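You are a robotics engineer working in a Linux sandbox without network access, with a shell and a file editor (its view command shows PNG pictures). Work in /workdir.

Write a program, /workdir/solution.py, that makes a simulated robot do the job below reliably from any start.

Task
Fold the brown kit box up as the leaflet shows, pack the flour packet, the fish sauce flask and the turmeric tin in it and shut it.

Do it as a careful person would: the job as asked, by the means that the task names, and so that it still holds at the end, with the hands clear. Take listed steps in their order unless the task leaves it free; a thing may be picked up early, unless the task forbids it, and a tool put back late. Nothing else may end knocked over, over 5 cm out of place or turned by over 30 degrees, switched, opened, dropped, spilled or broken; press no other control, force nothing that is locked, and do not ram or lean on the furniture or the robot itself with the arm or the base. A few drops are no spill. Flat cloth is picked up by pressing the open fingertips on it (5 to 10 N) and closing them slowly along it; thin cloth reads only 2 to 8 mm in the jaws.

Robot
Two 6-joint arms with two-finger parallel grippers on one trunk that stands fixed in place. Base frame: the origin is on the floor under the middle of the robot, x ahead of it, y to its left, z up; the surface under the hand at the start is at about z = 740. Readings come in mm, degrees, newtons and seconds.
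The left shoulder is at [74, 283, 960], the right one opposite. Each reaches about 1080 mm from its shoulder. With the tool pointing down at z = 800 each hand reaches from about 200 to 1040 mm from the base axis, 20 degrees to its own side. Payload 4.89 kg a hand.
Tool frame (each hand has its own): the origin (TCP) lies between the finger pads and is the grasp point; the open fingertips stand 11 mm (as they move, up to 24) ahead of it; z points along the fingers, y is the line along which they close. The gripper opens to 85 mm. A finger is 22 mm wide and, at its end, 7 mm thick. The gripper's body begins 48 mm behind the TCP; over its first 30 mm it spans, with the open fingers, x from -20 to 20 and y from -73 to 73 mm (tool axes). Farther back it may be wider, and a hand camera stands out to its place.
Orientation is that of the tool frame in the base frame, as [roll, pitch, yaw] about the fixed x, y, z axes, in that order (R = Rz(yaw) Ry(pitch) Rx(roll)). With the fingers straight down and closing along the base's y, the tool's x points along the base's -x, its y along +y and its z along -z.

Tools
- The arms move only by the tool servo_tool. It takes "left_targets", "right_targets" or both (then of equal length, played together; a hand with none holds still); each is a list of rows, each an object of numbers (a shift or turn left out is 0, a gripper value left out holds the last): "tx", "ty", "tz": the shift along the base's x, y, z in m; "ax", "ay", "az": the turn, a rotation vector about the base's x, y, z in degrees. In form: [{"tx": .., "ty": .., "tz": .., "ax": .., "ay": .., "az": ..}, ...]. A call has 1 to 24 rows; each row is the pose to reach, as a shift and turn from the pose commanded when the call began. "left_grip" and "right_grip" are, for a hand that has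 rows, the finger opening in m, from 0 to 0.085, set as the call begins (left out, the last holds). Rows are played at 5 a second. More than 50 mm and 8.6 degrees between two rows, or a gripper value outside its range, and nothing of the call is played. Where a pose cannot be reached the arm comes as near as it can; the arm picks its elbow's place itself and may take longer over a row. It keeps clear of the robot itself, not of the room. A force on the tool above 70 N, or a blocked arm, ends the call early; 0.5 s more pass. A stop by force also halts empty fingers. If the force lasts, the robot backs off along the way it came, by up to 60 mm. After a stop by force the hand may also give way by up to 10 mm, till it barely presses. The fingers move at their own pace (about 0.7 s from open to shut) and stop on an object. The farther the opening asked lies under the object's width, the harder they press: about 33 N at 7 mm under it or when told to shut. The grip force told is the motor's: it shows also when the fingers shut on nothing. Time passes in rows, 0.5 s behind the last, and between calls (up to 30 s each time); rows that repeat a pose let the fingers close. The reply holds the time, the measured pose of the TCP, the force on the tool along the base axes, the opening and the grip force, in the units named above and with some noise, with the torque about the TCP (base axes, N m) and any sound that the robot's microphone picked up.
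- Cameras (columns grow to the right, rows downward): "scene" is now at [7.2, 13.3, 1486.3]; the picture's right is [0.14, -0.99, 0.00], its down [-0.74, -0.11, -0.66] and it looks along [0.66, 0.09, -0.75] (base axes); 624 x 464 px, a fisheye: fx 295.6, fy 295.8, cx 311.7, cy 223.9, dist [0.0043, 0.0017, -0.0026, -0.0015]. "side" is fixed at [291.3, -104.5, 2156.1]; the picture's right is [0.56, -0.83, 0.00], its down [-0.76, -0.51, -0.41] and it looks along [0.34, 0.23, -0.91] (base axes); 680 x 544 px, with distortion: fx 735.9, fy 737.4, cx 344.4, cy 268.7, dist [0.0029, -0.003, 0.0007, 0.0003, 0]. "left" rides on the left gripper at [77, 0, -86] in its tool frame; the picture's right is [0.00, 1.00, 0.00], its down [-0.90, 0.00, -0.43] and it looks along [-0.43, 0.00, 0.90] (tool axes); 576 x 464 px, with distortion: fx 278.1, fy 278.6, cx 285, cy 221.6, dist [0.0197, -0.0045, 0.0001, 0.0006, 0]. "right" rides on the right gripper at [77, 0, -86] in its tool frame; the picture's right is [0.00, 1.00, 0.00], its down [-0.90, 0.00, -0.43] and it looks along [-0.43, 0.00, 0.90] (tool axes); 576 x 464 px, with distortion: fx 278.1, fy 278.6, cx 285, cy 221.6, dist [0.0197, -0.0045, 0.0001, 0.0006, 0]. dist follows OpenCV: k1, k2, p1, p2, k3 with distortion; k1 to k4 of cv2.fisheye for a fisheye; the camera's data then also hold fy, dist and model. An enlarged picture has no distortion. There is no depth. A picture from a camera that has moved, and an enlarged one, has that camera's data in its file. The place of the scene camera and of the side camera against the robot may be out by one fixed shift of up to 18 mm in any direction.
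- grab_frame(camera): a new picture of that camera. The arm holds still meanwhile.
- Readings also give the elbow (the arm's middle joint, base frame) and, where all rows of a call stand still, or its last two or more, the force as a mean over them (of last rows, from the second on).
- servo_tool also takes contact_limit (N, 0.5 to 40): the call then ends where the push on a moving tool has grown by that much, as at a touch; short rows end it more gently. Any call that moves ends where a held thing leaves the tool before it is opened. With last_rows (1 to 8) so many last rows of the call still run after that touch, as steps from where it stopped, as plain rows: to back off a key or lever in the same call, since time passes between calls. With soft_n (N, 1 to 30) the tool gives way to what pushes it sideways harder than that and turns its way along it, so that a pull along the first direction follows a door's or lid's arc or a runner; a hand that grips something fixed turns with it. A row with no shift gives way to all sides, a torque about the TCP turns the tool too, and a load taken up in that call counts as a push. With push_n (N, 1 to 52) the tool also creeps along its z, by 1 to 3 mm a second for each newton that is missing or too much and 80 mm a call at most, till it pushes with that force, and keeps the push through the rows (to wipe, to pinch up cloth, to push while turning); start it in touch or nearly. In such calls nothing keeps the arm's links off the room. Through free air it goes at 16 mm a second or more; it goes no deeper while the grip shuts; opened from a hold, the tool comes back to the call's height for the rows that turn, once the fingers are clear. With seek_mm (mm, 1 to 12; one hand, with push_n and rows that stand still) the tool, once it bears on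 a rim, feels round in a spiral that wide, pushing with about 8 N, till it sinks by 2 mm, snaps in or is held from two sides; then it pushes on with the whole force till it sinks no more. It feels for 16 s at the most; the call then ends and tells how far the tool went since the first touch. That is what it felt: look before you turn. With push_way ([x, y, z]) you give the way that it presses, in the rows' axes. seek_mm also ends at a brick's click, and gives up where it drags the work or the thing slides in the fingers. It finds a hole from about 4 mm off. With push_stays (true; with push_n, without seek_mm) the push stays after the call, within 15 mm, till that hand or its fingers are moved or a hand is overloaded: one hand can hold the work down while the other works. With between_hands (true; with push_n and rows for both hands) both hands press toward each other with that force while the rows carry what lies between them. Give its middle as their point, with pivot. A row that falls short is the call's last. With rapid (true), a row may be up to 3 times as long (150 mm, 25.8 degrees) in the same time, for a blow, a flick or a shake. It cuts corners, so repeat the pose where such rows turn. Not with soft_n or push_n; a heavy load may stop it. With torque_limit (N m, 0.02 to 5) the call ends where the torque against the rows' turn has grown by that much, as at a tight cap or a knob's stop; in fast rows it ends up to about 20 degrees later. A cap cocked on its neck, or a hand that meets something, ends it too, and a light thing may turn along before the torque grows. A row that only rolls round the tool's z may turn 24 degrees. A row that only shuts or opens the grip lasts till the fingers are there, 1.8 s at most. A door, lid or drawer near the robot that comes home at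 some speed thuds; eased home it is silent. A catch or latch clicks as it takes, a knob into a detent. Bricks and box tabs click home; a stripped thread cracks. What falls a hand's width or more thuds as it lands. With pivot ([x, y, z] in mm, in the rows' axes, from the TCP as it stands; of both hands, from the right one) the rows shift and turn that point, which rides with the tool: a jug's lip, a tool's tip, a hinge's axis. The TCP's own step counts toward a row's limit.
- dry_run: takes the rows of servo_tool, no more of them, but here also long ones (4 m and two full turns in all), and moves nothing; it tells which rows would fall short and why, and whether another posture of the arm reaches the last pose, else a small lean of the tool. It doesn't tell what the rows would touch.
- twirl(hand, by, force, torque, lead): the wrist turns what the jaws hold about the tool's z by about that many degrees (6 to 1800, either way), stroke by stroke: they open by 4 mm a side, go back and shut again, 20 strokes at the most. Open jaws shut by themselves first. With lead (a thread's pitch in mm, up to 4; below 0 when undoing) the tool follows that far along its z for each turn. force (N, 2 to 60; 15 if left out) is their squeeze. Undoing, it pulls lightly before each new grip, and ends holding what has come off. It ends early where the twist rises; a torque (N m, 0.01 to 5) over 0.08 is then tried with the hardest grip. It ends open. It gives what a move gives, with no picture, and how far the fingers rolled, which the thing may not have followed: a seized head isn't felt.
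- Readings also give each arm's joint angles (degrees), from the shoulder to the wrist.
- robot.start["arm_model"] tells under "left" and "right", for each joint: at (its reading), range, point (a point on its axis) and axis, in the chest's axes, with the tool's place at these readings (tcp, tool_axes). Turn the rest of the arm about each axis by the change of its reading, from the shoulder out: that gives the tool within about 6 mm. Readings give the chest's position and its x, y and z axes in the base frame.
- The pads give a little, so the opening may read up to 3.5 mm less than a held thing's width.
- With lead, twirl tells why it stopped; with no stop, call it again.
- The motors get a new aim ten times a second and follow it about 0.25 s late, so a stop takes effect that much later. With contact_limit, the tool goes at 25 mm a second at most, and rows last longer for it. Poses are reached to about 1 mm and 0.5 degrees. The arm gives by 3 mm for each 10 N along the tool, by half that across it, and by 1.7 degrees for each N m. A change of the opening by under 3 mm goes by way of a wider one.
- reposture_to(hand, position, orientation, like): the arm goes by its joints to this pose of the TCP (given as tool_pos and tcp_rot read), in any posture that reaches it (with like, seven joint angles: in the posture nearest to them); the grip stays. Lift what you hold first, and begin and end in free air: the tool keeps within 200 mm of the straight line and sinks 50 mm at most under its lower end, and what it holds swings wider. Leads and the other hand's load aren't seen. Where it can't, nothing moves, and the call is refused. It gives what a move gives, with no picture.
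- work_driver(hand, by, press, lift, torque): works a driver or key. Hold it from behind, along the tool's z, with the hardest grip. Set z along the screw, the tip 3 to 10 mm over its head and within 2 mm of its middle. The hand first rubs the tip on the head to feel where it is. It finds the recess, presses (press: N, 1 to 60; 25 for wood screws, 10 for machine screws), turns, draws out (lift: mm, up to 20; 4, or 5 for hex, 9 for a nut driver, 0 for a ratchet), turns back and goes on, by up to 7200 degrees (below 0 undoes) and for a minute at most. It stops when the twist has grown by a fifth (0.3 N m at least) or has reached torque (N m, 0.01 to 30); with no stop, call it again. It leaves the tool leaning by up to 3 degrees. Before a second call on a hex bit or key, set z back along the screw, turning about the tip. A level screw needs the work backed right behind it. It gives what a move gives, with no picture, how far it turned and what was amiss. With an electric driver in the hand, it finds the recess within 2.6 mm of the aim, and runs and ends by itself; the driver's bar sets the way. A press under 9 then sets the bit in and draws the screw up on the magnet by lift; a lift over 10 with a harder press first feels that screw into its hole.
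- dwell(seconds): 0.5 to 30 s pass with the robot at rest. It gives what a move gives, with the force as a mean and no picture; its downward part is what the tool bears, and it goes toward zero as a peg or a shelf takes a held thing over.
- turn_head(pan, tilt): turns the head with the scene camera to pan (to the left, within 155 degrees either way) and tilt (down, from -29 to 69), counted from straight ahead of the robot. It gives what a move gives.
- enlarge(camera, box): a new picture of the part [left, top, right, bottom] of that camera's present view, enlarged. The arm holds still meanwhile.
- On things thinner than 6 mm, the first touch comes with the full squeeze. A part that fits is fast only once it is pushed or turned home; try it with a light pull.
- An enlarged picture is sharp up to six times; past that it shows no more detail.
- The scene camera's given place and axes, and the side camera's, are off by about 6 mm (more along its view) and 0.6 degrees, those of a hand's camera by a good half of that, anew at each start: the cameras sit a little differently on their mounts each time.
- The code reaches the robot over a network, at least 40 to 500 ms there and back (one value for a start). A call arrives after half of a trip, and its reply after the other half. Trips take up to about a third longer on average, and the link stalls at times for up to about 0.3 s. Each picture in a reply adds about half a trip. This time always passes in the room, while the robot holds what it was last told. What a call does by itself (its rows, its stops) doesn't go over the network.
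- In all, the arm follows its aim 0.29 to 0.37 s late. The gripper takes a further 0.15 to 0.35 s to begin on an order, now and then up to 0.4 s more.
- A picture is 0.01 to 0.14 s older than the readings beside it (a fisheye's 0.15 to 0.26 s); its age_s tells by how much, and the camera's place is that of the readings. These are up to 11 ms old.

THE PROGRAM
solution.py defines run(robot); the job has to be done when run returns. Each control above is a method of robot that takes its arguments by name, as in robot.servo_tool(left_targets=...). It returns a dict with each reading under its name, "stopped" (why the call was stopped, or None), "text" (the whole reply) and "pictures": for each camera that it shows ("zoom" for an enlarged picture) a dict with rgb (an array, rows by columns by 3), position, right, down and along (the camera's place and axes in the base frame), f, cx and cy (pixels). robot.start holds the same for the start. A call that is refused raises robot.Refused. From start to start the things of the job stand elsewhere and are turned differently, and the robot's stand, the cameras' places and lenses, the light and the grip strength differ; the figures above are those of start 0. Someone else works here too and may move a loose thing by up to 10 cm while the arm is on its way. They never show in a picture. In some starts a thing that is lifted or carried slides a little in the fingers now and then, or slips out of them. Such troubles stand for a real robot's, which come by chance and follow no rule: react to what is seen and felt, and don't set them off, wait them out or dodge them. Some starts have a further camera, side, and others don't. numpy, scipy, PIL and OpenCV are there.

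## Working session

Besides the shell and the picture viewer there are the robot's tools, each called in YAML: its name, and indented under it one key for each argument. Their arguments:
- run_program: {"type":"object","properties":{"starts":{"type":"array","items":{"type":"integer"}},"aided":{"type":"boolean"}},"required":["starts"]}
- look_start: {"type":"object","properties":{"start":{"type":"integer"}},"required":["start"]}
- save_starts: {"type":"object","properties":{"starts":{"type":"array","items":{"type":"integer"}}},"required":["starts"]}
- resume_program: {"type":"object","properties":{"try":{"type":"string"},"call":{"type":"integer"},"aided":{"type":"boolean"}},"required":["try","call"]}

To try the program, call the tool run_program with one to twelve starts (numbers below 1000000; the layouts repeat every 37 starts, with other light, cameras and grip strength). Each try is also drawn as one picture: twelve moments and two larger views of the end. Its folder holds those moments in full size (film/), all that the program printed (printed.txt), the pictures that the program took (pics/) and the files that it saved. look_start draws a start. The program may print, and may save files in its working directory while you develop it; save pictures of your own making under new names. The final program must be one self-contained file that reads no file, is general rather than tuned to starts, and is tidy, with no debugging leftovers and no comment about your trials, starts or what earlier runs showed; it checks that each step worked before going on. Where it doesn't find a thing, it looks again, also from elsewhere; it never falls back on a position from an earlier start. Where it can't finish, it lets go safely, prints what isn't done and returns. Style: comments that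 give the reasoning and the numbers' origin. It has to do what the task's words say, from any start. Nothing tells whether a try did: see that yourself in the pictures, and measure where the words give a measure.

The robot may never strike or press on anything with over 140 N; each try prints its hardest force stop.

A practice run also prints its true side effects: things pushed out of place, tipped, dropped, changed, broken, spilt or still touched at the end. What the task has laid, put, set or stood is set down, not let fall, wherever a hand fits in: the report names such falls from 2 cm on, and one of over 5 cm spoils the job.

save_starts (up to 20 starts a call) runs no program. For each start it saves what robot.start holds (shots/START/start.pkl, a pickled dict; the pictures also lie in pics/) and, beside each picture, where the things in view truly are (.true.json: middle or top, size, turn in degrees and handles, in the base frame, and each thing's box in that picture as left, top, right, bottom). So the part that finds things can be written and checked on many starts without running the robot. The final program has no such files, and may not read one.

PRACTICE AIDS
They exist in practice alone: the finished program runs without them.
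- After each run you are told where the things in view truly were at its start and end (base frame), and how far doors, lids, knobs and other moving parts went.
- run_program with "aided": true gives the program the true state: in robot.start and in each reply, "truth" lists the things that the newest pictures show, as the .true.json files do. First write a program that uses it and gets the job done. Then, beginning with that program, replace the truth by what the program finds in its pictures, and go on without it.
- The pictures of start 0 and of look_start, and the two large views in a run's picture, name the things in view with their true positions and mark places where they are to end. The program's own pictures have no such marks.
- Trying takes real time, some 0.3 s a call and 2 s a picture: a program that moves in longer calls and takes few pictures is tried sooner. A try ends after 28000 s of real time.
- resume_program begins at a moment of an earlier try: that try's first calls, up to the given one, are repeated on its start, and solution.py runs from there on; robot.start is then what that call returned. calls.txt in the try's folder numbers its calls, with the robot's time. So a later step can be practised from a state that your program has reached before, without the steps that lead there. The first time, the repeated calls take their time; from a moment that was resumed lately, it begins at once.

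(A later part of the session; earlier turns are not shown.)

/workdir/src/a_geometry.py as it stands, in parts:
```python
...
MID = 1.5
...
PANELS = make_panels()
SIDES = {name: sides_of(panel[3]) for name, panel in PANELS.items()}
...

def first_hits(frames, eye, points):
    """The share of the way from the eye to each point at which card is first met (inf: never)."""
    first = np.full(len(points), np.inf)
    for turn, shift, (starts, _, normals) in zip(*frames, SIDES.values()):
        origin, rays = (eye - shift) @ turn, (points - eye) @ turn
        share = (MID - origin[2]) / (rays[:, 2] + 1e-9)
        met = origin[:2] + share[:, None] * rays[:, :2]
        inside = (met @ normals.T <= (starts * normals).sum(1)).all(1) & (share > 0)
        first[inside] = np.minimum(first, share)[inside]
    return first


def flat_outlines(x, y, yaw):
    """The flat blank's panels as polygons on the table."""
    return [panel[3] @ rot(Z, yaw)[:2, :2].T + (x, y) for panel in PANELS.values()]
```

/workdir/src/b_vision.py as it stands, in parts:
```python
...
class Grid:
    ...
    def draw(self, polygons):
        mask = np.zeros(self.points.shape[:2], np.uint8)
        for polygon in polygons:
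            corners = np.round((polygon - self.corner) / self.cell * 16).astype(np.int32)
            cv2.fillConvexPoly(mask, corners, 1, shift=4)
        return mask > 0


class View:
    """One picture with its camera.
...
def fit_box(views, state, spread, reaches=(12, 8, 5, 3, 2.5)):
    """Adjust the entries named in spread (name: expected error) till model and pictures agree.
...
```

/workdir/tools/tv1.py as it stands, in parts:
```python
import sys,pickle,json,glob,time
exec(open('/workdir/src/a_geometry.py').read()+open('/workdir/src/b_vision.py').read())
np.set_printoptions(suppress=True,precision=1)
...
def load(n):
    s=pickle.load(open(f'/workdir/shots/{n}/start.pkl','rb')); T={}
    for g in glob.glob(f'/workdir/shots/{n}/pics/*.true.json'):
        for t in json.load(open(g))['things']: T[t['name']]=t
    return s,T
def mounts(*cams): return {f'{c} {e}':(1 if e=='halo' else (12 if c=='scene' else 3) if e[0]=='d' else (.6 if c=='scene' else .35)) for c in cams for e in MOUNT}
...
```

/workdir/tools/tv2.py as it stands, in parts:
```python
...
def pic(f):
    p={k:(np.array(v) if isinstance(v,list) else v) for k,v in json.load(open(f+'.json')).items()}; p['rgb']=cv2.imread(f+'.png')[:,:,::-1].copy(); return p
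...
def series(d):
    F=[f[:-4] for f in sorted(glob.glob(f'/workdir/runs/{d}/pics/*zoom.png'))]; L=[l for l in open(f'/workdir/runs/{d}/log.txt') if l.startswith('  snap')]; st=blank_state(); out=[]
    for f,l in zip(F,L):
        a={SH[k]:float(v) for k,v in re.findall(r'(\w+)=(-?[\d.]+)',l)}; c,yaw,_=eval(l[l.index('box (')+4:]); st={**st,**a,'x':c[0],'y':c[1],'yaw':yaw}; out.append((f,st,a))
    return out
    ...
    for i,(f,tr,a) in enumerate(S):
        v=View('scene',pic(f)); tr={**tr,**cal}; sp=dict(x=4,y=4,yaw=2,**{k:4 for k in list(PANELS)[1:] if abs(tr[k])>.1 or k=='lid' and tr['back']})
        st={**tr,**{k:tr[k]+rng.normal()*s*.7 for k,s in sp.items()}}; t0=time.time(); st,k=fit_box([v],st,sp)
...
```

```bash
cd /workdir; python3 tools/tv2.py 025_start0 2>&1 | cut -c1-200
cat > /tmp/a.py <<'E'
import sys; sys.path.insert(0,'/workdir/tools')
from tv2 import *
S=series('025_start0')
v=View('scene',pic(S[0][0])); cal,k=fit_box([v],S[0][1],mounts('scene'),(30,20,12,8,5,3,2.5)); cal={k:x for k,x in cal.items() if k.startswith('scene')}
ims=[]
for i in map(int,sys.argv[1:]):
    f,tr,a=S[i]; v=View('scene',pic(f)); ims.append(draw(v,{**tr,**cal},3,2)); print(v.picture['rgb'].shape)
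cv2.imwrite('/workdir/pics/o.jpg',np.hstack(ims)[:,:,::-1])
E
python3 /tmp/a.py 16 18
```

```text
153 [-6.3  8.7 17.6  0.3  0.2 -0.6 -0.2]
0 009 153 0.37 [-0.1 -0.1  0.1]  0.2s
1 016 46 0.11 [ 2.  -3.2 -0.2] fwall+3.6 0.2s
2 021 156 0.38 [-0.1 -0.1 -0.1] bwall+0.7 fwall-1.3 lid-1.2 0.2s
3 033 131 0.34 [-0.9 -0.6 -0.4] bwall-0.7 fwall-1.6 rlwing+0.5 0.2s
4 047 359 0.79 [ 0.3 -0.3 -0.7] bwall+0.1 fwall-0.4 lfear-2.5 rfear-1.9 rlwing-0.2 0.2s
5 053 272 0.65 [-0.6  0.  -0.1] bwall-0.9 fwall-0.5 lfear+0.4 rfear-0.6 0.2s
6 069 262 0.59 [-0.3  0.9 -0.2] fwall-0.4 lfear-0.6 rfear-1.1 rbear-0.3 rlwing+3.0 0.2s
7 076 273 0.62 [-0.3  0.4 -0.6] bwall-1.0 fwall-0.5 lfear-4.1 rfear+1.1 rbear+1.2 rlwing+1.1 0.2s
8 094 180 0.41 [-0.7 -0.4 -0.6] bwall-0.4 fwall-0.5 lfear+0.9 lbear-0.8 lowall+0.5 liwall+1.4 lwtop+3.0 rfear-6.2 rbear+0.1 rwtop+2.8 0.3s
9 101 254 0.56 [-0.3  0.1 -0.7] fwall-0.6 lfear+5.6 lbear+0.1 lowall+0.1 liwall-1.7 lwtop+0.6 rfear-2.6 rwtop+3.6 0.3s
10 107 218 0.49 [-0.6  0.2 -0.1] bwall-1.2 fwall-0.3 lowall+0.8 liwall-2.1 lwtop+0.2 rfear-2.9 rbear-0.7 rwtop-0.5 rlwing+2.8 0.3s
11 109 198 0.45 [-0.3 -0.6  0.1] bwall+0.2 fwall-0.6 lowall+0.2 liwall+0.1 lwtop-0.8 rfear+1.9 rbear-0.4 rwtop+2.0 rlwing+4.0 0.2s
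12 119 107 0.20 [-1.5  2.9 -0.5] bwall+0.2 lfear-0.3 lbear-2.2 lowall-4.0 liwall-1.6 lwtop+0.7 rfear-2.9 rbear-2.9 rwtop+1.0 rlwing+0.8 0.3s
13 122 106 0.23 [-1.2  3.2  0.3] bwall+3.1 lfear+3.5 lbear+1.0 lowall+0.4 liwall+1.9 lwtop+1.9 rfear+0.9 rbear-1.0 rwtop-0.3 rlwing-5.3 0.2s
14 129 168 0.38 [-1.   1.2 -0.2] bwall-0.5 fwall-0.5 lfear-0.1 lbear-4.2 lowall+1.6 liwall-3.3 lwtop-0.3 rlwing+1.6 0.3s
15 135 158 0.35 [-0.3  3.1 -0.3] bwall-5.4 fwall-0.0 lfear+2.6 lbear+4.0 lowall+2.5 liwall+1.5 lwtop+3.0 rowall+1.0 riwall-0.7 rwtop-5.4 0.2s
16 146 88 0.20 [-1.3 -1.7 -0.5] lfear-1.3 lbear+3.9 lowall+1.0 liwall-5.4 lwtop-1.3 rfear-3.7 rbear+5.4 rowall-0.8 riwall-3.6 rwtop+4.6 0.2s
17 148 86 0.17 [-1.4 -2.8 -0.3] lfear+2.1 lbear+2.3 lowall-2.1 liwall-3.5 lwtop+0.5 rfear-1.3 rbear+3.9 rowall+6.5 riwall+1.6 rwtop-2.2 0.3s
18 155 312 0.73 [-0.5  0.3 -0.5] lfear-0.2 lowall-0.2 liwall-1.4 lwtop+1.6 rfear+3.8 rbear+2.8 rowall-1.0 riwall-2.1 rwtop-3.3 rlwing+1.7 0.3s
19 166 279 0.63 [-0.7 -0.6 -0.4] rlwing+1.9 0.3s
20 178 278 0.62 [-0.  -0.5 -0.7] rlwing+0.3 0.3s
21 189 230 0.54 [-0.2 -4.1 -0.5] rlwing-6.6 0.3s
22 193 308 0.72 [-0.1 -0.5 -0.2] bwall-0.0 fwall+0.7 lid+0.2 rlwing+0.6 0.3s
23 209 257 0.58 [-0.5  3.3 -0.5] fwall-0.2 lid+4.6 tflap-0.0 0.3s
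24 214 239 0.54 [-0.6 -0.4 -0.2] fwall-0.0 tflap+2.1 llwing+0.8 0.2s
25 216 256 0.58 [-0.7  1.8 -0.6] fwall-5.9 lid+4.2 tflap+4.4 llwing-3.3 0.3s
26 220 246 0.50 [-0.7  3.5 -0.4] bwall+2.1 fwall+0.2 rlwing+1.0 0.3s
27 224 306 0.81 [-1.2 -3.6 -0.1] lid+1.8 llwing-2.7 rlwing+2.5 0.3s
28 229 243 0.64 [-1.  -0.7 -0.1] bwall-1.4 lid+2.2 tflap+1.0 llwing-2.5 rlwing+0.7 0.3s
29 231 253 0.68 [-1.  -6.1 -0.2] bwall-1.8 fwall-0.1 lid+1.7 tflap+3.0 llwing+3.9 rlwing-3.3 0.3s
30 234 231 0.63 [-0.3  4.1 -0.2] bwall+2.9 fwall-0.2 lid-4.5 tflap+3.9 llwing+1.5 rlwing-0.3 0.3s
31 236 241 0.65 [-0.7  0.  -0.1] bwall-0.3 fwall+2.7 lid-4.5 tflap-2.5 llwing-0.2 rlwing+1.0 0.2s
32 238 249 0.69 [-0.6 -0.8 -0.2] bwall-0.2 fwall+0.2 lid+1.2 tflap+3.9 llwing-11.4 rlwing-2.0 0.3s
33 240 230 0.72 [ 1.4 -5.3 -0.3] bwall+1.0 fwall-0.1 lid+0.8 tflap+2.1 llwing+1.9 rlwing-2.0 0.3s
34 242 241 0.77 [-1.6  3.9 -0.6] bwall-0.9 fwall-1.1 lid-1.6 tflap-0.4 llwing+5.4 rlwing-2.1 0.3s
35 246 203 0.62 [ 1.8 -4.4 -0.3] bwall+0.9 fwall+1.2 lid+0.3 tflap-0.9 llwing-0.6 rlwing+0.8 0.3s
36 249 225 0.61 [-0.2  3.8 -0.4] bwall-0.7 fwall+2.0 lid+1.9 tflap-1.4 llwing-3.5 rlwing-2.4 0.3s
37 251 242 0.70 [-2.1 -4.  -0.7] bwall-1.1 fwall+0.8 lid-1.9 tflap+2.2 llwing-4.3 rlwing-1.8 0.3s
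38 254 293 0.81 [-1.3 -2.3 -0.3] bwall-0.3 lid-0.0 tflap+2.4 llwing+0.1 rlwing-4.0 0.3s
39 255 179 0.72 [-9.4  3.6 -0.9] bwall+1.5 lid-2.7 tflap-3.8 llwing+0.1 rlwing-3.4 0.3s
(624, 624, 3)
(624, 624, 3)
```

View /workdir/pics/o.jpg

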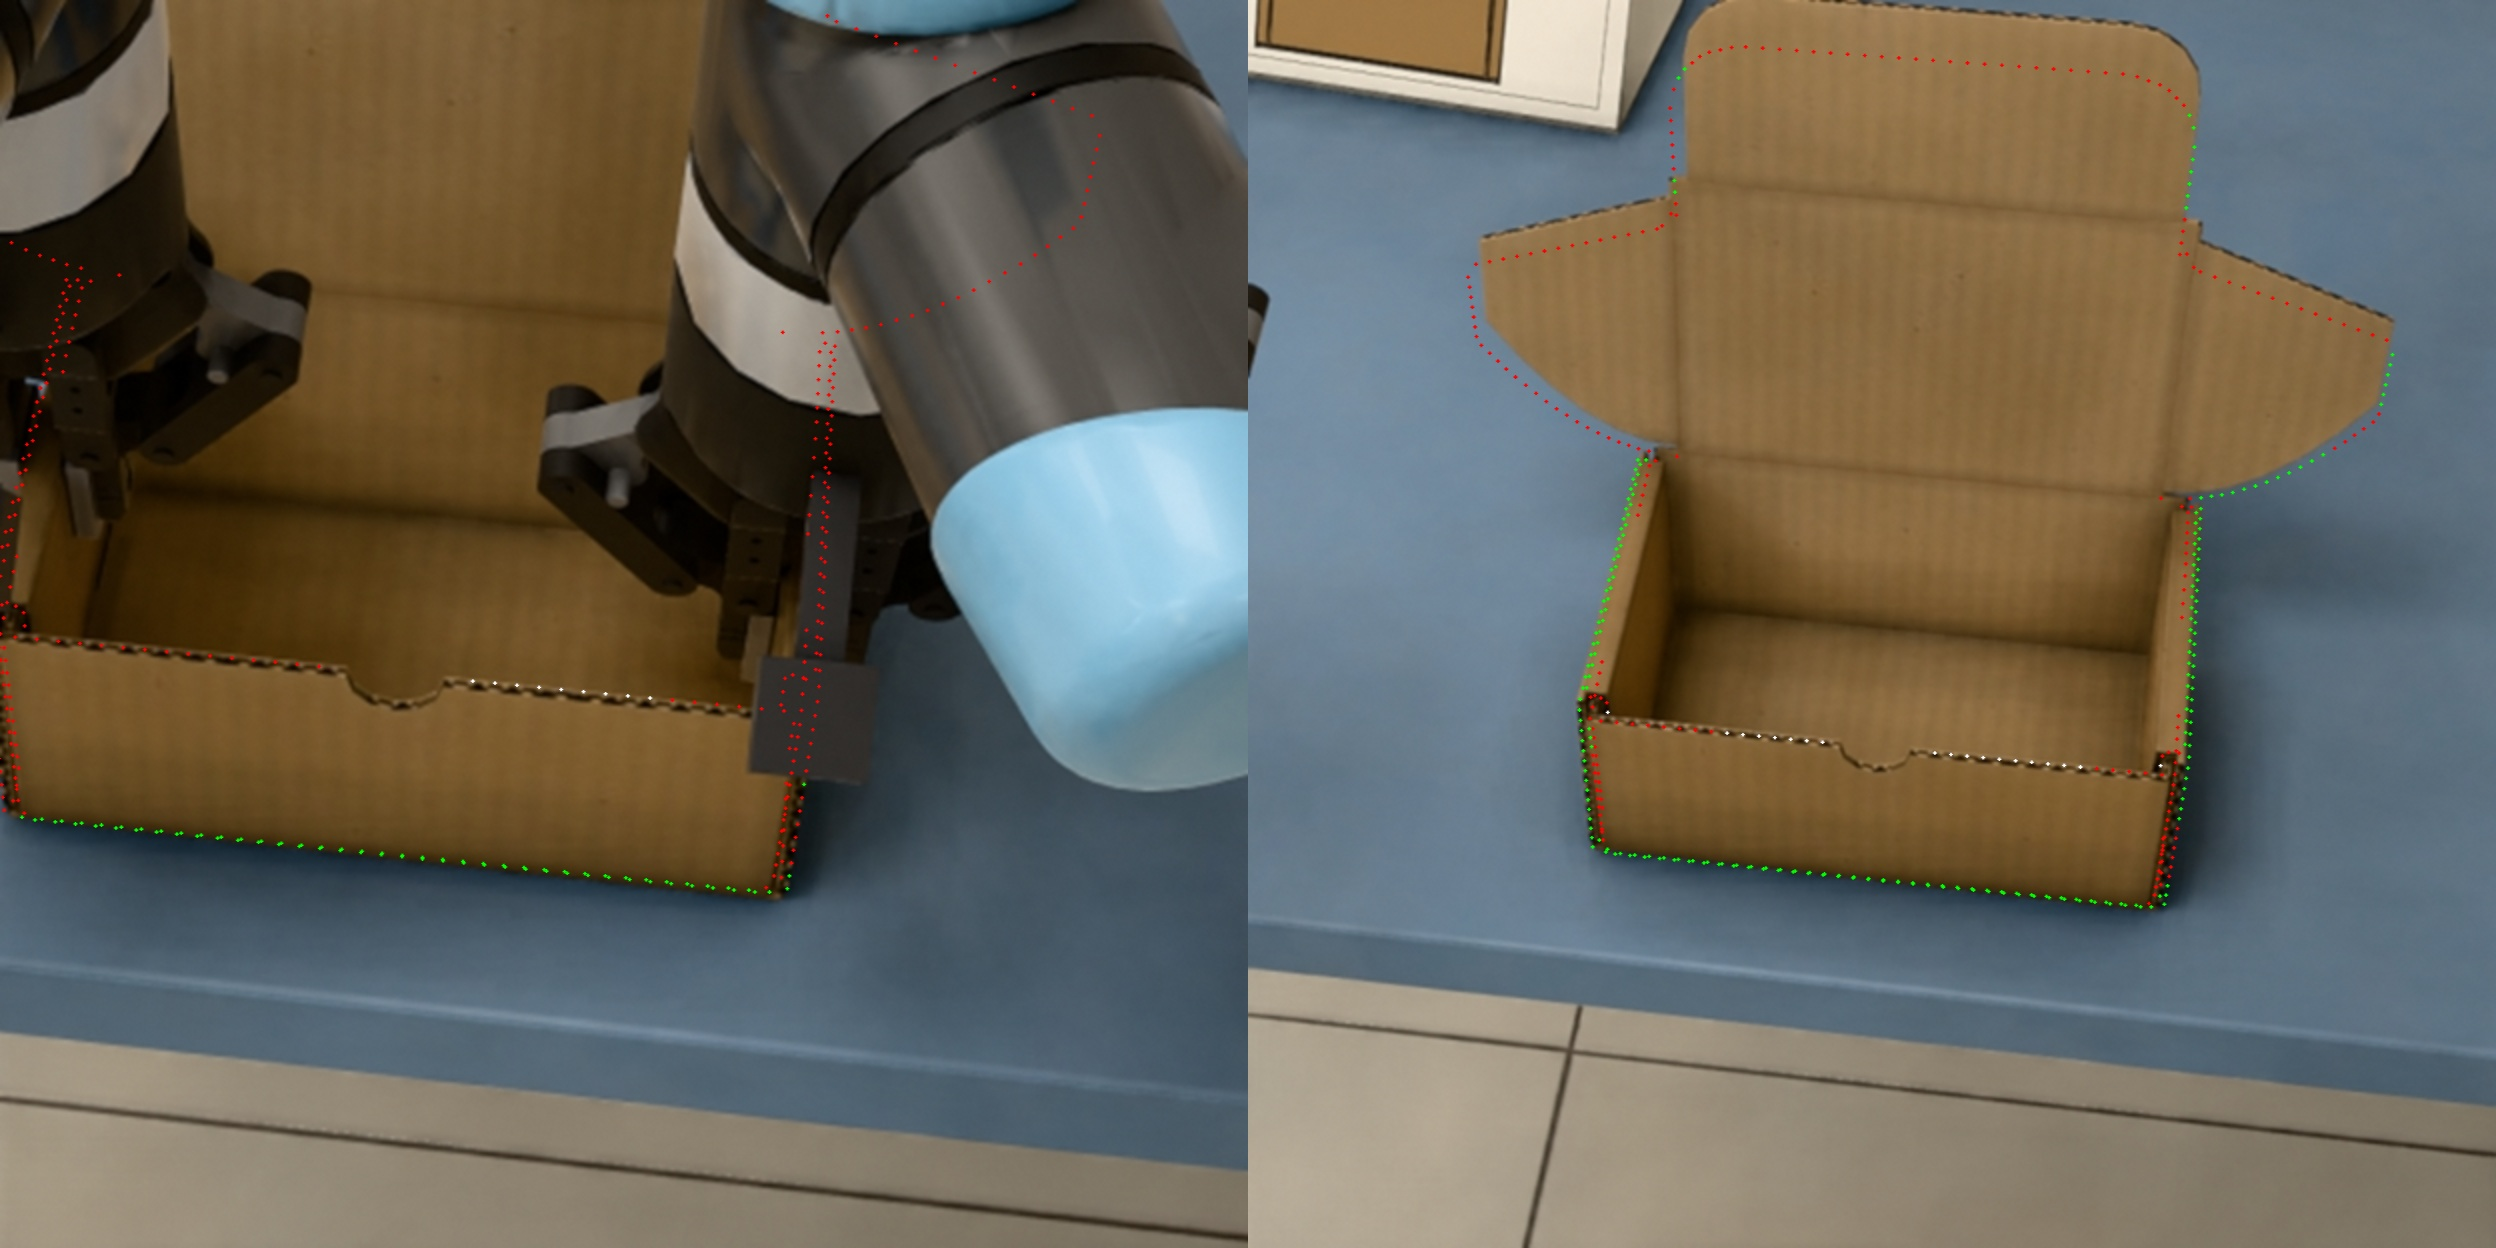

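```bash
cd /workdir; python3 - <<'E'
s=open('src/a_geometry.py').read()
old=s[s.index('def first_hits'):s.index('def flat_outlines')]
new='''def first_hits(frames, eye, points):
    """The share of the way from the eye to each point at which card is first met (inf: never)."""
    first = np.full(len(points), np.inf)
    for turn, shift, (starts, _, sides) in zip(*frames, SIDES.values()):
        normals = np.vstack([np.pad(sides, ((0, 0), (0, 1))), Z, -Z])
        room = np.r_[(starts * sides).sum(1), 2 * MID, 0] - normals @ ((eye - shift) @ turn)
        rates = (points - eye) @ turn @ normals.T + 1e-9
        enter = np.where(rates < 0, room / rates, 0).max(1)
        leave = np.where(rates > 0, room / rates, np.inf).min(1)
        first = np.where(enter < leave, np.minimum(first, enter), first)
    return first


'''
open('src/a_geometry.py','w').write(s.replace(old,new))
s=open('tools/tv2.py').read()
s=s.replace("st={**st,**a,","st={**st,**{k:0. for k in st if k in PANELS and k not in a and abs(st[k])<9},**a,")
s=s.replace("if abs(tr[k])>.1 or k=='lid' and tr['back']})","if (abs(tr[k])>.1 or k=='lid' and tr['back']) and not (tr['right inner']>80 and k not in('lid','tuck','left wing','right wing'))})")
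open('tools/tv2.py','w').write(s)
E
python3 tools/tv2.py 025_start0 2>&1 | cut -c1-200;  python3 tools/tv2.py 024_start37 2>&1 | cut -c1-150
```

```text
153 [-6.1  9.  17.8  0.3  0.2 -0.6 -0.2]
0 009 152 0.37 [-0.1 -0.1  0.1]  0.3s
1 016 47 0.12 [ 2.6 -3.1 -0.3] fwall+3.6 0.2s
2 021 156 0.39 [-0.1 -0.1 -0.1] bwall+0.7 fwall-1.3 lid-1.0 0.3s
3 033 132 0.34 [-0.6 -0.5 -0.4] bwall-0.0 fwall-1.3 rlwing+1.6 0.3s
4 047 354 0.80 [ 0.3 -0.2 -0.7] bwall+0.5 fwall-0.5 lfear-2.1 rfear-2.1 rlwing+0.1 0.3s
5 053 272 0.66 [-0.5  0.  -0.1] bwall+0.6 fwall-0.4 lfear+0.4 rfear-1.0 0.3s
6 069 259 0.60 [-0.2  0.8 -0.2] fwall-0.5 lfear+0.3 rfear-0.1 rbear-0.2 rlwing+3.0 0.3s
7 076 267 0.61 [-0.4  0.3 -0.6] bwall+0.1 fwall-0.4 lfear+1.0 rfear-3.6 rbear+1.1 rlwing+0.3 0.3s
8 094 182 0.42 [-0.7 -0.3 -0.6] bwall-1.0 fwall-0.2 lfear-1.4 lbear-0.6 lowall+0.1 liwall+3.4 lwtop+3.9 rfear+1.8 rbear-6.2 rwtop+0.1 0.3s
9 101 251 0.57 [-0.4  0.  -0.7] fwall-0.3 lfear+2.6 lbear-0.0 lowall+0.4 liwall-1.6 lwtop+0.5 rfear-1.2 rwtop-3.6 0.3s
10 107 218 0.49 [-0.5 -0.3 -0.1] bwall+0.6 fwall-0.6 lowall-0.2 liwall+1.8 lwtop-0.6 rfear+0.5 rbear-0.4 rwtop-3.9 rlwing-3.3 0.3s
11 109 202 0.46 [-0.2 -0.6  0.1] bwall+0.6 fwall-0.7 lowall-0.4 liwall-1.2 lwtop+1.6 rfear+0.3 rbear-0.0 rwtop+1.9 rlwing+0.6 0.4s
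12 119 92 0.22 [-1.4 -1.  -0.5] bwall+3.3 lfear+2.4 lbear+0.2 lowall-1.2 liwall-2.2 lwtop-0.4 rfear-4.0 rbear+0.7 rwtop-2.9 rlwing-1.6 0.4s
13 122 91 0.20 [-1.2 -1.   0.3] bwall+0.0 lfear+3.9 lbear+3.2 lowall-6.7 liwall+2.0 lwtop+4.5 rfear+1.2 rbear+1.0 rwtop+0.9 rlwing+1.1 0.3s
14 129 165 0.41 [-1.1 -1.1 -0.1] bwall+0.7 fwall-0.6 lfear+0.2 lbear-2.4 lowall-1.0 liwall-4.2 lwtop-0.0 rlwing-1.7 0.3s
15 135 160 0.40 [-0.4 -0.8 -0.3] bwall-1.3 fwall-0.0 lfear-0.1 lbear+0.6 lowall-1.7 liwall+2.8 lwtop+4.8 rowall+2.0 riwall+1.7 rwtop+1.0 0.3s
16 146 87 0.22 [-1.2 -3.9 -0.4] lfear+0.0 lbear+0.0 lowall+0.0 liwall+0.0 lwtop+0.0 rfear+0.0 rbear+0.0 rowall+0.0 riwall+0.0 rwtop+0.0 0.3s
17 148 84 0.22 [-1.3 -1.  -0.5] lfear+0.0 lbear+0.0 lowall+0.0 liwall+0.0 lwtop+0.0 rfear+0.0 rbear+0.0 rowall+0.0 riwall+0.0 rwtop+0.0 0.3s
18 155 258 0.81 [-0.3  0.3 -0.6] lfear+0.0 lowall+0.0 liwall+0.0 lwtop+0.0 rfear+0.0 rbear+0.0 rowall+0.0 riwall+0.0 rwtop+0.0 rlwing-0.5 0.3s
19 166 222 0.69 [-0.6 -0.3 -0.6] rlwing+0.9 0.3s
20 178 211 0.68 [-0.1 -0.2 -0.6] rlwing-0.9 0.2s
21 189 226 0.70 [-0.1 -0.3 -0.9] rlwing-3.1 0.3s
22 193 265 0.81 [-0.1 -0.4 -0.2] bwall+0.0 fwall+0.0 lid+0.2 rlwing+0.4 0.3s
23 209 236 0.63 [-0.3 -0.2 -0.2] fwall+0.0 lid+0.4 tflap-2.2 0.2s
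24 214 227 0.59 [-0.5 -0.1 -0. ] fwall+0.0 tflap+0.1 llwing-2.5 0.3s
25 216 208 0.61 [-0.6 -0.3 -0.3] fwall+0.0 lid+5.6 tflap+3.4 llwing-0.3 0.3s
26 220 198 0.58 [-0.5 -0.4 -0.2] bwall+0.0 fwall+0.0 rlwing-4.1 0.3s
27 224 263 0.80 [-1.1 -0.7 -0.1] lid-0.1 llwing+0.1 rlwing-0.3 0.3s
28 229 212 0.75 [-1.  -0.2 -0.1] bwall+0.0 lid+0.1 tflap-1.6 llwing+0.2 rlwing+0.2 0.3s
29 231 203 0.76 [-1.  -0.3 -0.1] bwall+0.0 fwall+0.0 lid-0.9 tflap+0.7 llwing+0.3 rlwing+3.1 0.3s
30 234 187 0.75 [-0.3 -0.1 -0.1] bwall+0.0 fwall+0.0 lid-0.5 tflap+0.6 llwing-0.9 rlwing+5.5 0.3s
31 236 195 0.73 [-0.6 -0.  -0. ] bwall+0.0 fwall+0.0 lid-1.3 tflap-0.0 llwing-0.4 rlwing-2.3 0.3s
32 238 218 0.79 [-0.6 -0.1 -0.1] bwall+0.0 fwall+0.0 lid+7.7 tflap+2.9 llwing-1.4 rlwing-3.4 0.3s
33 240 173 0.84 [ 0.  -0.7 -0.3] bwall+0.0 fwall+0.0 lid+0.0 tflap-3.8 llwing+3.9 rlwing+1.0 0.3s
34 242 195 0.87 [-0.9  0.3 -0.1] bwall+0.0 fwall+0.0 lid-8.2 tflap+0.3 llwing-1.7 rlwing-2.9 0.2s
35 246 165 0.70 [ 0.  -0.6 -0.1] bwall+0.0 fwall+0.0 lid+0.9 tflap+1.6 llwing+2.1 rlwing-2.7 0.3s
36 249 158 0.70 [ 0.  -0.7 -0.1] bwall+0.0 fwall+0.0 lid+0.9 tflap+1.8 llwing+3.4 rlwing+1.8 0.3s
37 251 187 0.83 [-1.2 -0.8 -0.1] bwall+0.0 fwall+0.0 lid-0.2 tflap-0.4 llwing-2.1 rlwing-0.4 0.3s
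38 254 240 0.88 [-1.2 -0.8 -0.3] bwall+0.0 lid+1.1 tflap-3.7 llwing+2.7 rlwing-0.5 0.3s
39 255 179 0.72 [-11.2   0.1  -0.8] bwall+0.0 lid-1.1 tflap+0.8 llwing-1.4 rlwing-3.3 0.3s
160 [-4.7  5.9 -1.9 -0.1  0.2  0.5 -0.3]
0 009 161 0.39 [-0.1  0.   0. ]  0.3s
1 013 58 0.21 [ 6.7 -1.9 -1.4] fwall+3.9 0.3s
2 017 52 0.18 [ 6.2 -1.7 -1.9] fwall-1.5 0.3s
3 022 136 0.34 [-0.   0.2  0.1] bwall+0.3 fwall-3.1 lid-0.4 0.3s
4 027 93 0.36 [0.1 0.4 0. ] bwall+0.1 fwall-0.2 lid+0.2 0.3s
5 031 178 0.50 [ 0.3  0.1 -0.2] bwall+2.6 fwall-1.8 rlwing+0.5 0.3s
6 036 114 0.33 [-0.3 -0.1 -0.3] bwall+1.8 fwall+1.5 rlwing+0.3 0.3s
7 046 213 0.58 [-0.3  0.6 -1. ] bwall+2.8 fwall-4.2 lfear+2.2 rfear+0.7 rlwing-1.4 0.3s
8 051 299 0.77 [-0.5  0.1 -0.7] bwall+5.1 fwall-0.5 lfear-0.7 rfear-0.1 rlwing-3.3 0.3s
9 057 255 0.62 [ 0.   0.2 -0.2] bwall+4.8 fwall-0.6 lfear-3.1 rfear+1.6 0.3s
10 063 201 0.47 [ 0.3  0.  -0.1] bwall+4.9 fwall-0.4 lfear-4.6 rfear-0.6 rbear+1.8 rlwing+2.4 0.3s
11 065 239 0.57 [-0.7 -0.1  0. ] bwall+4.6 fwall-0.6 lfear+2.7 rfear-0.9 rbear-0.7 rlwing-1.1 0.3s
12 070 197 0.45 [-0.3  0.1  0.2] bwall+5.5 fwall-0.3 lfear+1.7 rfear-0.7 rbear+4.2 0.3s
13 073 237 0.55 [-0.3 -0.9  0.1] bwall+3.1 fwall-0.5 lfear-3.2 rfear-3.9 rbear+1.1 0.3s
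14 077 233 0.58 [-0.3  0.4 -0.2] fwall-0.3 lfear-0.7 rfear-3.2 rbear-0.4 rlwing-1.0 0.3s
15 084 260 0.62 [-0.3  0.7 -0.5] bwall+1.9 fwall-0.4 lfear-0.4 rfear+2.4 rbear+3.3 rlwing+2.4 0.3s
16 090 188 0.40 [-0.2 -0.1 -0.4] bwall+5.6 fwall-0.4 lfear-0.7 lbear-1.5 rfear-2.9 rbear-2.9 0.3s
17 093 217 0.50 [ 0.1 -0.9 -0.5] bwall+3.6 fwall-0.6 lfear+0.3 lbear-2.6 rfear+3.4 rbear+1.0 0.3s
18 097 168 0.41 [-0.3 -0.1  0.1] bwall+4.5 fwall-0.2 lfear-0.4 lbear-0.3 rfear+3.0 rbear-0.8 0.3s
19 100 194 0.47 [-0.2  0.6  0.2] bwall+1.4 fwall-0.4 lfear-0.3 lbear+0.6 rfear-6.7 rbear+1.4 0.3s
20 102 73 0.23 [12.6 -1.3 -4.9] bwall+0.7 fwall+5.1 lfear-4.2 rfear+2.6 rbear+2.9 rowall+2.1 riwall+1.4 rwtop+3.1 0.3s
21 106 169 0.40 [-1.1  0.6 -0.3] bwall+0.4 fwall-0.1 lfear-0.6 lbear+0.5 lowall+1.6 liwall-1.2 lwtop-0.6 rfear+1.5 rbear-1.3 rwtop+3.9 0.3s
22 113 252 0.56 [ 0.5 -0.   0.2] fwall-0.8 lfear-0.6 lbear+0.3 lowall+0.1 liwall-0.1 lwtop-0.2 rfear+0.5 riwall-4.5 rwtop-1.7 0.3s
23 118 251 0.60 [-0.2  0.9  0.6] bwall+0.7 fwall-0.3 lowall+1.8 liwall+1.3 lwtop-3.0 rfear-0.8 rbear+1.6 rwtop+0.5 rlwing-0.0 0.4s
24 120 219 0.49 [0.3 1.9 0.5] bwall+0.4 fwall-0.5 lowall+1.8 liwall-1.8 lwtop-1.1 rfear-2.4 rbear-2.0 rwtop+3.4 rlwing-4.1 0.3s
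25 122 171 0.39 [-0.   0.1 -0.1] bwall+1.4 fwall-0.7 lowall+0.1 liwall-1.9 lwtop+1.7 rfear+7.2 rbear-0.1 rwtop+7.1 rlwing-1.1 0.3s
26 128 107 0.26 [-1.  -0.3 -0.3] bwall+5.8 lfear+2.2 lbear+2.4 lowall-0.8 liwall-2.5 lwtop+0.3 rfear+7.7 rbear-1.8 rwtop-3.0 rlwing-1.3 0.3s
27 130 113 0.25 [-0.2  2.4 -0.3] bwall-0.5 lfear-2.7 lbear+7.7 lowall+2.8 liwall-3.7 lwtop-2.2 rfear-2.7 rbear+0.3 rwtop-2.1 rlwing+0.1 0.4s
28 133 102 0.24 [-0.7  3.4  0.1] bwall-0.5 lfear-8.2 lbear+0.3 lowall-3.0 liwall-1.8 lwtop-2.8 rfear+2.6 rbear-4.5 rwtop+1.8 rlwing-4.0 0.4s
29 136 112 0.25 [-0.6  2.5  0.1] bwall+0.3 lfear+2.3 lbear+3.4 lowall+2.6 liwall-10.6 lwtop+1.6 rfear+2.6 rbear-0.1 rwtop-1.8 rlwing-0.4 0.3s
30 138 112 0.25 [-0.2  3.3  0.3] lfear+2.9 lbear+0.5 lowall+0.5 liwall-2.6 lwtop-0.8 rfear+3.2 rbear+1.3 rwtop-3.1 rlwing-1.6 0.3s
31 144 86 0.20 [-1.1 -0.9  0.1] bwall-1.1 lfear-0.8 lbear+0.8 lowall-3.7 liwall-0.6 lwtop+1.8 rfear+1.0 rbear-1.0 rwtop-3.0 rlwing+0.9 0.3s
32 151 162 0.41 [ 0.1 -0.7  0.3] bwall+4.4 fwall-0.5 lfear-0.7 lbear-4.0 lowall-1.1 liwall+6.1 lwtop+1.3 rlwing+5.9 0.3s
33 154 120 0.34 [7.9 0.6 5.8] bwall+2.1 fwall+3.2 lfear+2.4 lbear+2.8 lowall-9.3 liwall+3.9 lwtop+6.8 rwtop-1.3 0.3s
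34 158 138 0.36 [ 0.5 -0.3  0.2] bwall+5.8 fwall+0.1 lfear+2.1 lbear+3.8 lowall-1.0 liwall+2.6 lwtop-1.7 rowall+2.6 riwall-4.1 rwtop-3.0 0.4s
35 164 143 0.36 [-0.5  2.3 -0.3] lfear-4.0 lbear+1.0 lowall+2.3 liwall-0.6 lwtop-1.3 rfear-6.2 rbear+1.5 rowall-1.9 riwall-3.1 rwtop+4.5 0.4s
36 166 103 0.24 [-0.4 -0.1 -0.2] lfear-3.8 lbear+2.6 lowall-0.8 liwall-1.1 lwtop+3.2 rfear+0.4 rbear+0.1 rowall+3.1 riwall-8.3 rwtop-0.9 0.3s
37 169 98 0.27 [-0.6 -0.5 -0.3] lfear+0.0 lbear+0.0 lowall+0.0 liwall+0.0 lwtop+0.0 rfear+0.0 rbear+0.0 rowall+0.0 riwall+0.0 rwtop+0.0 0.3s
38 171 99 0.27 [-0.7 -0.7 -0.4] lfear+0.0 lbear+0.0 lowall+0.0 liwall+0.0 lwtop+0.0 rfear+0.0 rbear+0.0 rowall+0.0 riwall+0.0 rwtop+0.0 0.3s
39 173 101 0.26 [-0.5  0.3 -0.2] lfear+0.0 lbear+0.0 lowall+0.0 liwall+0.0 lwtop+0.0 rfear+0.0 rbear+0.0 rowall+0.0 riwall+0.0 rwtop+0.0 0.3s
40 179 87 0.22 [-0.5 -1.6 -0.2] lfear+0.0 lbear+0.0 lowall+0.0 liwall+0.0 lwtop+0.0 rfear+0.0 rbear+0.0 rowall+0.0 riwall+0.0 rwtop+0.0 0.3s
41 187 103 0.28 [-0.9 -2.2 -0.3] lfear+0.0 lbear+0.0 lowall+0.0 liwall+0.0 lwtop+0.0 rfear+0.0 rbear+0.0 rowall+0.0 riwall+0.0 rwtop+0.0 rlwing-0.4 0.
42 189 91 0.25 [-0.7  0.6 -0.2] lfear+0.0 lbear+0.0 lowall+0.0 liwall+0.0 lwtop+0.0 rfear+0.0 rbear+0.0 rowall+0.0 riwall+0.0 rwtop+0.0 rlwing-1.5 0.2
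```

```bash
cd /workdir; grep '  snap' runs/024_start37/log.txt | sed -n '1p;9,13p' | cut -c1-200; sed -i "s/025_start0/024_start37/; s/,3,2))/,3,1))/" /tmp/a.py; python3 /tmp/a.py 0 10 12
```

```text
  snap 0 edge  box ([624.0, 68.0, 742.0], -90.0, 0)
  snap 3 rel bwall=68.7 fwall=83.7 lfear=-0.9 rfear=-0.9 rlwing=1.3 box ([625.0, 68.0, 741.0], -88.0, 0)
  snap 3 pinched bwall=67.7 fwall=90.2 lfear=-0.9 rfear=-0.9 box ([624.0, 69.0, 742.0], -88.0, 0)
  snap 3 swept bwall=67.2 fwall=90.3 lfear=-0.9 rbear=152.4 rfear=-0.9 rlwing=1.3 box ([624.0, 69.0, 741.0], -88.0, 0)
  snap 3 rel bwall=67.1 fwall=90.4 lfear=-0.9 rbear=80.9 rfear=-0.9 rlwing=1.3 box ([625.0, 69.0, 742.0], -88.0, 0)
  snap 3 swept bwall=66.9 fwall=90.0 lfear=-0.9 rbear=94.0 rfear=168.1 box ([625.0, 69.0, 741.0], -88.0, 0)
(624, 624, 3)
(624, 624, 3)
(624, 624, 3)
```

View /workdir/pics/o.jpg

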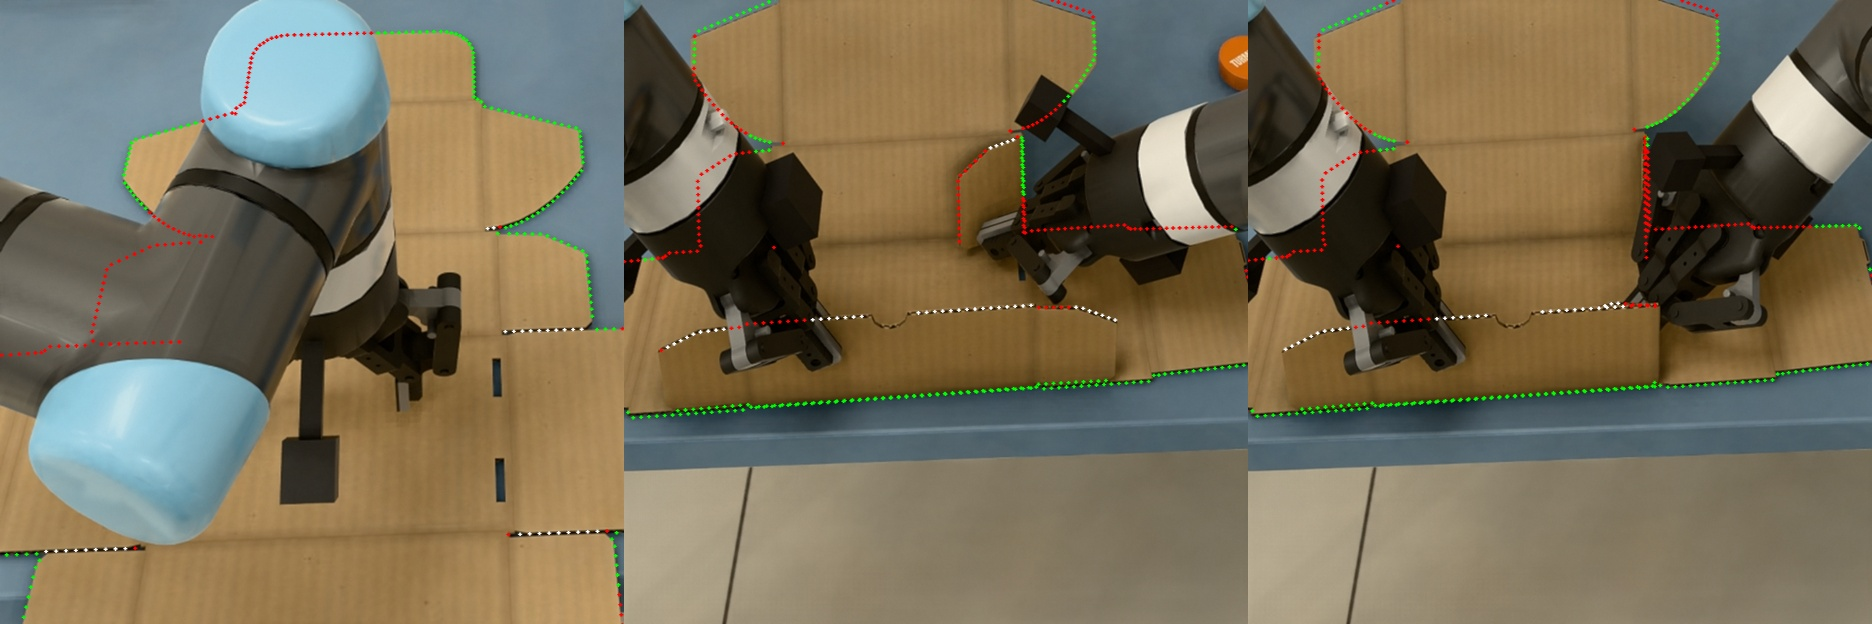

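```bash
cd /workdir; cat runs/0*/replies.txt | grep -v -E '^(time|left_|right_|chest|head|$|left joints|right joints)' | sed -E 's/-?[0-9]+(\.[0-9]+)?/N/g' | sort | uniq -c | sort -rn | cut -c1-330 | head -40; grep -h -m3 -i "out of reach" runs/0[01]*/replies.txt | head -5; sed -n 1,22p runs/026*/replies.txt | cut -c1-200; python3 - <<'E'
import pickle
s=pickle.load(open('/workdir/shots/0/start.pkl','rb')); print(list(s)); print({k:(v if k!='rgb' else 0) for k,v in s['pictures']['scene'].items()})
E
cat runs/025_start0/pics/009_zoom.json
```

```text
     28 stops so far: N, the hardest at N N 
     28 hardest press of base, trunk or arm so far: N N
     25 stopped in row N (left hand): the force on the tool changed by as much as was asked; the commanded pose now lies on the row's line, as far along as the tool got 
     12 stopped in row N (left hand): the held thing left the tool; the commanded pose is now the measured one 
      9 heard: click, click 
      8 N N N ['pack', 'pack', 'pack', 'pack', 'pack', 'pack', 'pack', 'pack', 'pack', 'pack', 'pack', 'pack', 'pack'] every row is in reach
      7 stopped in row N (right hand): the force on the tool changed by as much as was asked; the commanded pose now lies on the row's line, as far along as the tool got 
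      5 stops so far: N, the hardest at N N
      5 stopped in row N (right hand): the held thing left the tool; the commanded pose is now the measured one 
      4 stopped in row N (left hand): the force on the tool passed its limit at N N (the readings are from after the stop); the commanded pose is now the measured one 
      4 right hand out of reach, approached as far as the arm can: row N (row N: joint N at its end (N is at the shoulder); short by N mm and N degrees)
      4 N N N ['wing', 'wing', 'wing', 'wing', 'wing', 'wing', 'wing', 'wing', 'leave', 'run', 'shut', 'shut', 'shut'] every row is in reach
      4 N N N ['wing', 'wing', 'wing', 'wing', 'wing', 'wing', 'wing', 'wing', 'hold_front', 'hold_front', 'hold_front', 'leave', 'wing'] every row is in reach
      4 N N N ['unpinch', 'unpinch', 'unpinch', 'pinch_ear', 'pinch_ear', 'pinch_ear', 'run', 'run', 'run', 'roll', 'roll', 'roll', 'roll'] every row is in reach
      4 N N N ['unpinch', 'unpinch', 'pinch_front', 'pinch_front', 'pinch_front', 'ears', 'ears', 'ears', 'ears', 'ears', 'ears', 'ears', 'ears'] every row is in reach
      4 N N N ['to_edge', 'to_edge', 'to_edge', 'to_edge', 'to_edge', 'to_edge', 'back_wall', 'back_wall', 'back_wall', 'back_wall', 'back_wall', 'back_wall', 'back_wall'] every row is in reach
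      4 N N N ['shut', 'shut', 'shut', 'shut'] every row is in reach
      4 N N N ['shut', 'shut', 'shut', 'shut', 'shut', 'shut', 'shut', 'shut', 'shut', 'shut', 'shut', 'shut', 'shut'] every row is in reach
      4 N N N ['roll', 'second', 'second', 'second', 'second', 'second', 'second', 'second', 'second', 'second', 'second', 'roll', 'roll'] every row is in reach
      4 N N N ['roll', 'roll', 'roll', 'release', 'release', 'release', 'release', 'release', 'pack', 'pack', 'pack', 'pack', 'pack'] every row is in reach
      4 N N N ['pack', 'pack', 'pinch_lid', 'pinch_lid', 'tuck', 'tuck', 'tuck', 'tuck', 'tuck', 'tuck', 'tuck', 'tuck', 'wing'] every row is in reach
      4 N N N ['ears', 'side_up', 'side_up', 'side_up', 'side_up', 'side_up', 'side_up', 'side_up', 'side_up', 'run', 'run', 'run', 'unpinch'] every row is in reach
      4 N N N ['ears', 'ears', 'ears', 'ears', 'ears', 'ears', 'ears', 'ears', 'ears', 'ears', 'ears', 'unpinch', 'unpinch'] every row is in reach
      4 N N N ['back_wall', 'back_wall', 'back_wall', 'back_wall', 'back_wall', 'back_wall', 'back_wall', 'back_wall', 'back_wall', 'back_wall', 'back_wall', 'back_wall', 'back_wall'] every row is in reach
      3 N N N ['ears', 'ears', 'ears', 'ears', 'ears', 'ears', 'ears', 'ears', 'ears', 'ears', 'ears', 'ears', 'ears'] every row is in reach
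      3 N N N ['back_wall', 'back_wall', 'back_wall', 'back_wall', 'front_wall', 'front_wall', 'front_wall', 'front_wall', 'front_wall', 'front_wall', 'front_wall', 'front_wall', 'front_wall'] every row is in reach
      2 right hand out of reach, approached as far as the arm can: row N (row N: the arm would meet the robot's body; short by N mm and N degrees)
      2 N N N ['pinch_front', 'pinch_front', 'pinch_front', 'ears', 'ears', 'ears', 'ears', 'ears', 'ears', 'ears', 'ears', 'ears', 'ears'] every row is in reach
      2 N N N ['front_wall', 'front_wall', 'front_wall', 'front_wall', 'front_wall', 'front_wall', 'front_wall', 'front_wall', 'front_wall', 'front_wall', 'front_wall', 'front_wall', 'pinch_front'] every row is in reach
      1 stopped in row N (right hand): the arm was blocked (arm near the robot's body); the commanded pose is now the measured one 
      1 right hand out of reach, approached as far as the arm can: row N (row N: the arm would meet the other arm; short by N mm and N degrees)
      1 N N N ['pinch_front', 'pinch_front', 'pinch_front', 'ears', 'ears', 'ears', 'ears', 'ears', 'ears', 'ears', 'ears', 'ears', 'ears'] right hand would fall short: row N, N, N, N (row N: the arm would meet the robot's body; short by N mm and N degrees; another posture of the arm reaches the last pose)
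      1 N N N ['pinch_front', 'pinch_front', 'pinch_front', 'ears', 'ears', 'ears', 'ears', 'ears', 'ears', 'ears', 'ears', 'ears', 'ears'] right hand would fall short: row N, N, N (row N: the arm would meet the robot's body; short by N mm and N degrees; another posture of the arm reaches the last pose)
      1 N N N ['front_wall', 'front_wall', 'front_wall', 'front_wall', 'front_wall', 'front_wall', 'front_wall', 'front_wall', 'front_wall', 'front_wall', 'front_wall', 'front_wall', 'pinch_front'] right hand would fall short: row N, N (row N: the arm would meet the robot's body; short by N mm and N degrees; no clear posture rea
      1 N N N ['front_wall', 'front_wall', 'front_wall', 'front_wall', 'front_wall', 'front_wall', 'front_wall', 'front_wall', 'front_wall', 'front_wall', 'front_wall', 'front_wall', 'pinch_front'] right hand would fall short: row N, N (row N: the arm would meet the robot's body; short by N mm and N degrees; another posture of t
      1 N N N ['ears', 'ears', 'ears', 'ears', 'ears', 'ears', 'ears', 'ears', 'ears', 'ears', 'ears', 'ears', 'ears'] left hand would fall short: row N, N (row N: the arm would meet the robot's body; short by N mm and N degrees; another posture of the arm reaches the last pose)
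      1 N N N ['back_wall', 'back_wall', 'back_wall', 'back_wall', 'front_wall', 'front_wall', 'front_wall', 'front_wall', 'front_wall', 'front_wall', 'front_wall', 'front_wall', 'front_wall'] right hand would fall short: row N, N, N, N, N, N, N (row N: the arm would meet the robot's body; short by N mm and N degrees; another po
right hand out of reach, approached as far as the arm can: row 22 (row 22: joint 6 at its end (1 is at the shoulder); short by 5.0 mm and 3.0 degrees)
right hand out of reach, approached as far as the arm can: row 1 (row 1: joint 6 at its end (1 is at the shoulder); short by 13.0 mm and 7.0 degrees)
right hand out of reach, approached as far as the arm can: row 16 (row 16: the arm would meet the robot's body; short by 8.0 mm and 3.0 degrees)
right hand out of reach, approached as far as the arm can: row 2 (row 2: the arm would meet the robot's body; short by 5.0 mm and 0.0 degrees)
time: 440.2
left_tool_pos: [740.6, 91.8, 786.2]
left_tcp_rot: [-179.9, -54.8, -132.0]
left_force: [-0.1, -0.1, -0.2]
left_moment: [0.01, 0.02, -0.02]
left_gripper_width: 0.0
left_grasp_force: 26.6
left_joint angles: [3.3, 64.7, 0.0, 47.7, 70.9, 50.3, 35.7]
left_elbow: [441.1, 391.8, 1141.2]
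right_tool_pos: [553.8, -143.9, 930.8]
right_tcp_rot: [179.8, 21.6, -89.8]
right_force: [0.2, -0.3, -0.1]
right_moment: [0.01, -0.03, -0.01]
right_gripper_width: 30.0
right_grasp_force: 0.0
right_joint angles: [6.0, 12.2, 0.0, 112.5, 126.8, 68.5, -83.8]
right_elbow: [147.3, -404.9, 1374.5]
left joints allow a turn about the tool's z of: [210.0, -140.0]
chest position: [0.0, 0.0, 960.0]
chest axes: [[1.0, -0.0001, 0.0], [0.0001, 1.0, 0.0001], [0.0, -0.0001, 1.0]]
head pan, tilt: [8.1, 48.5] 

['stopped', 'text', 'time', 'left_tool_pos', 'left_tcp_rot', 'left_force', 'left_moment', 'left_gripper_width', 'left_grasp_force', 'left_joint angles', 'left_elbow', 'right_tool_pos', 'right_tcp_rot', 'right_force', 'right_moment', 'right_gripper_width', 'right_grasp_force', 'right_joint angles', 'right_elbow', 'chest position', 'chest axes', 'head pan, tilt', 'pictures', 'arm_model']
{'position': array([   7.2,   13.3, 1486.3]), 'right': array([ 0.1413, -0.99  ,  0.    ]), 'down': array([-0.7414, -0.1058, -0.6626]), 'along': array([ 0.656 ,  0.0936, -0.749 ]), 'f': 295.6, 'cx': 311.7, 'cy': 223.9, 'fy': 295.8, 'dist': array([ 0.0043,  0.0017, -0.0026, -0.0015]), 'model': 'fisheye', 'age_s': 0.194, 'rgb': 0}
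{"position": [7.2, 13.3, 1486.3], "right": [0.1413, -0.99, 0.0], "down": [-0.7414, -0.1058, -0.6626], "along": [0.656, 0.0936, -0.749], "f": 1767.9, "cx": 235.2, "cy": 397.5, "age_s": 0.177}
```

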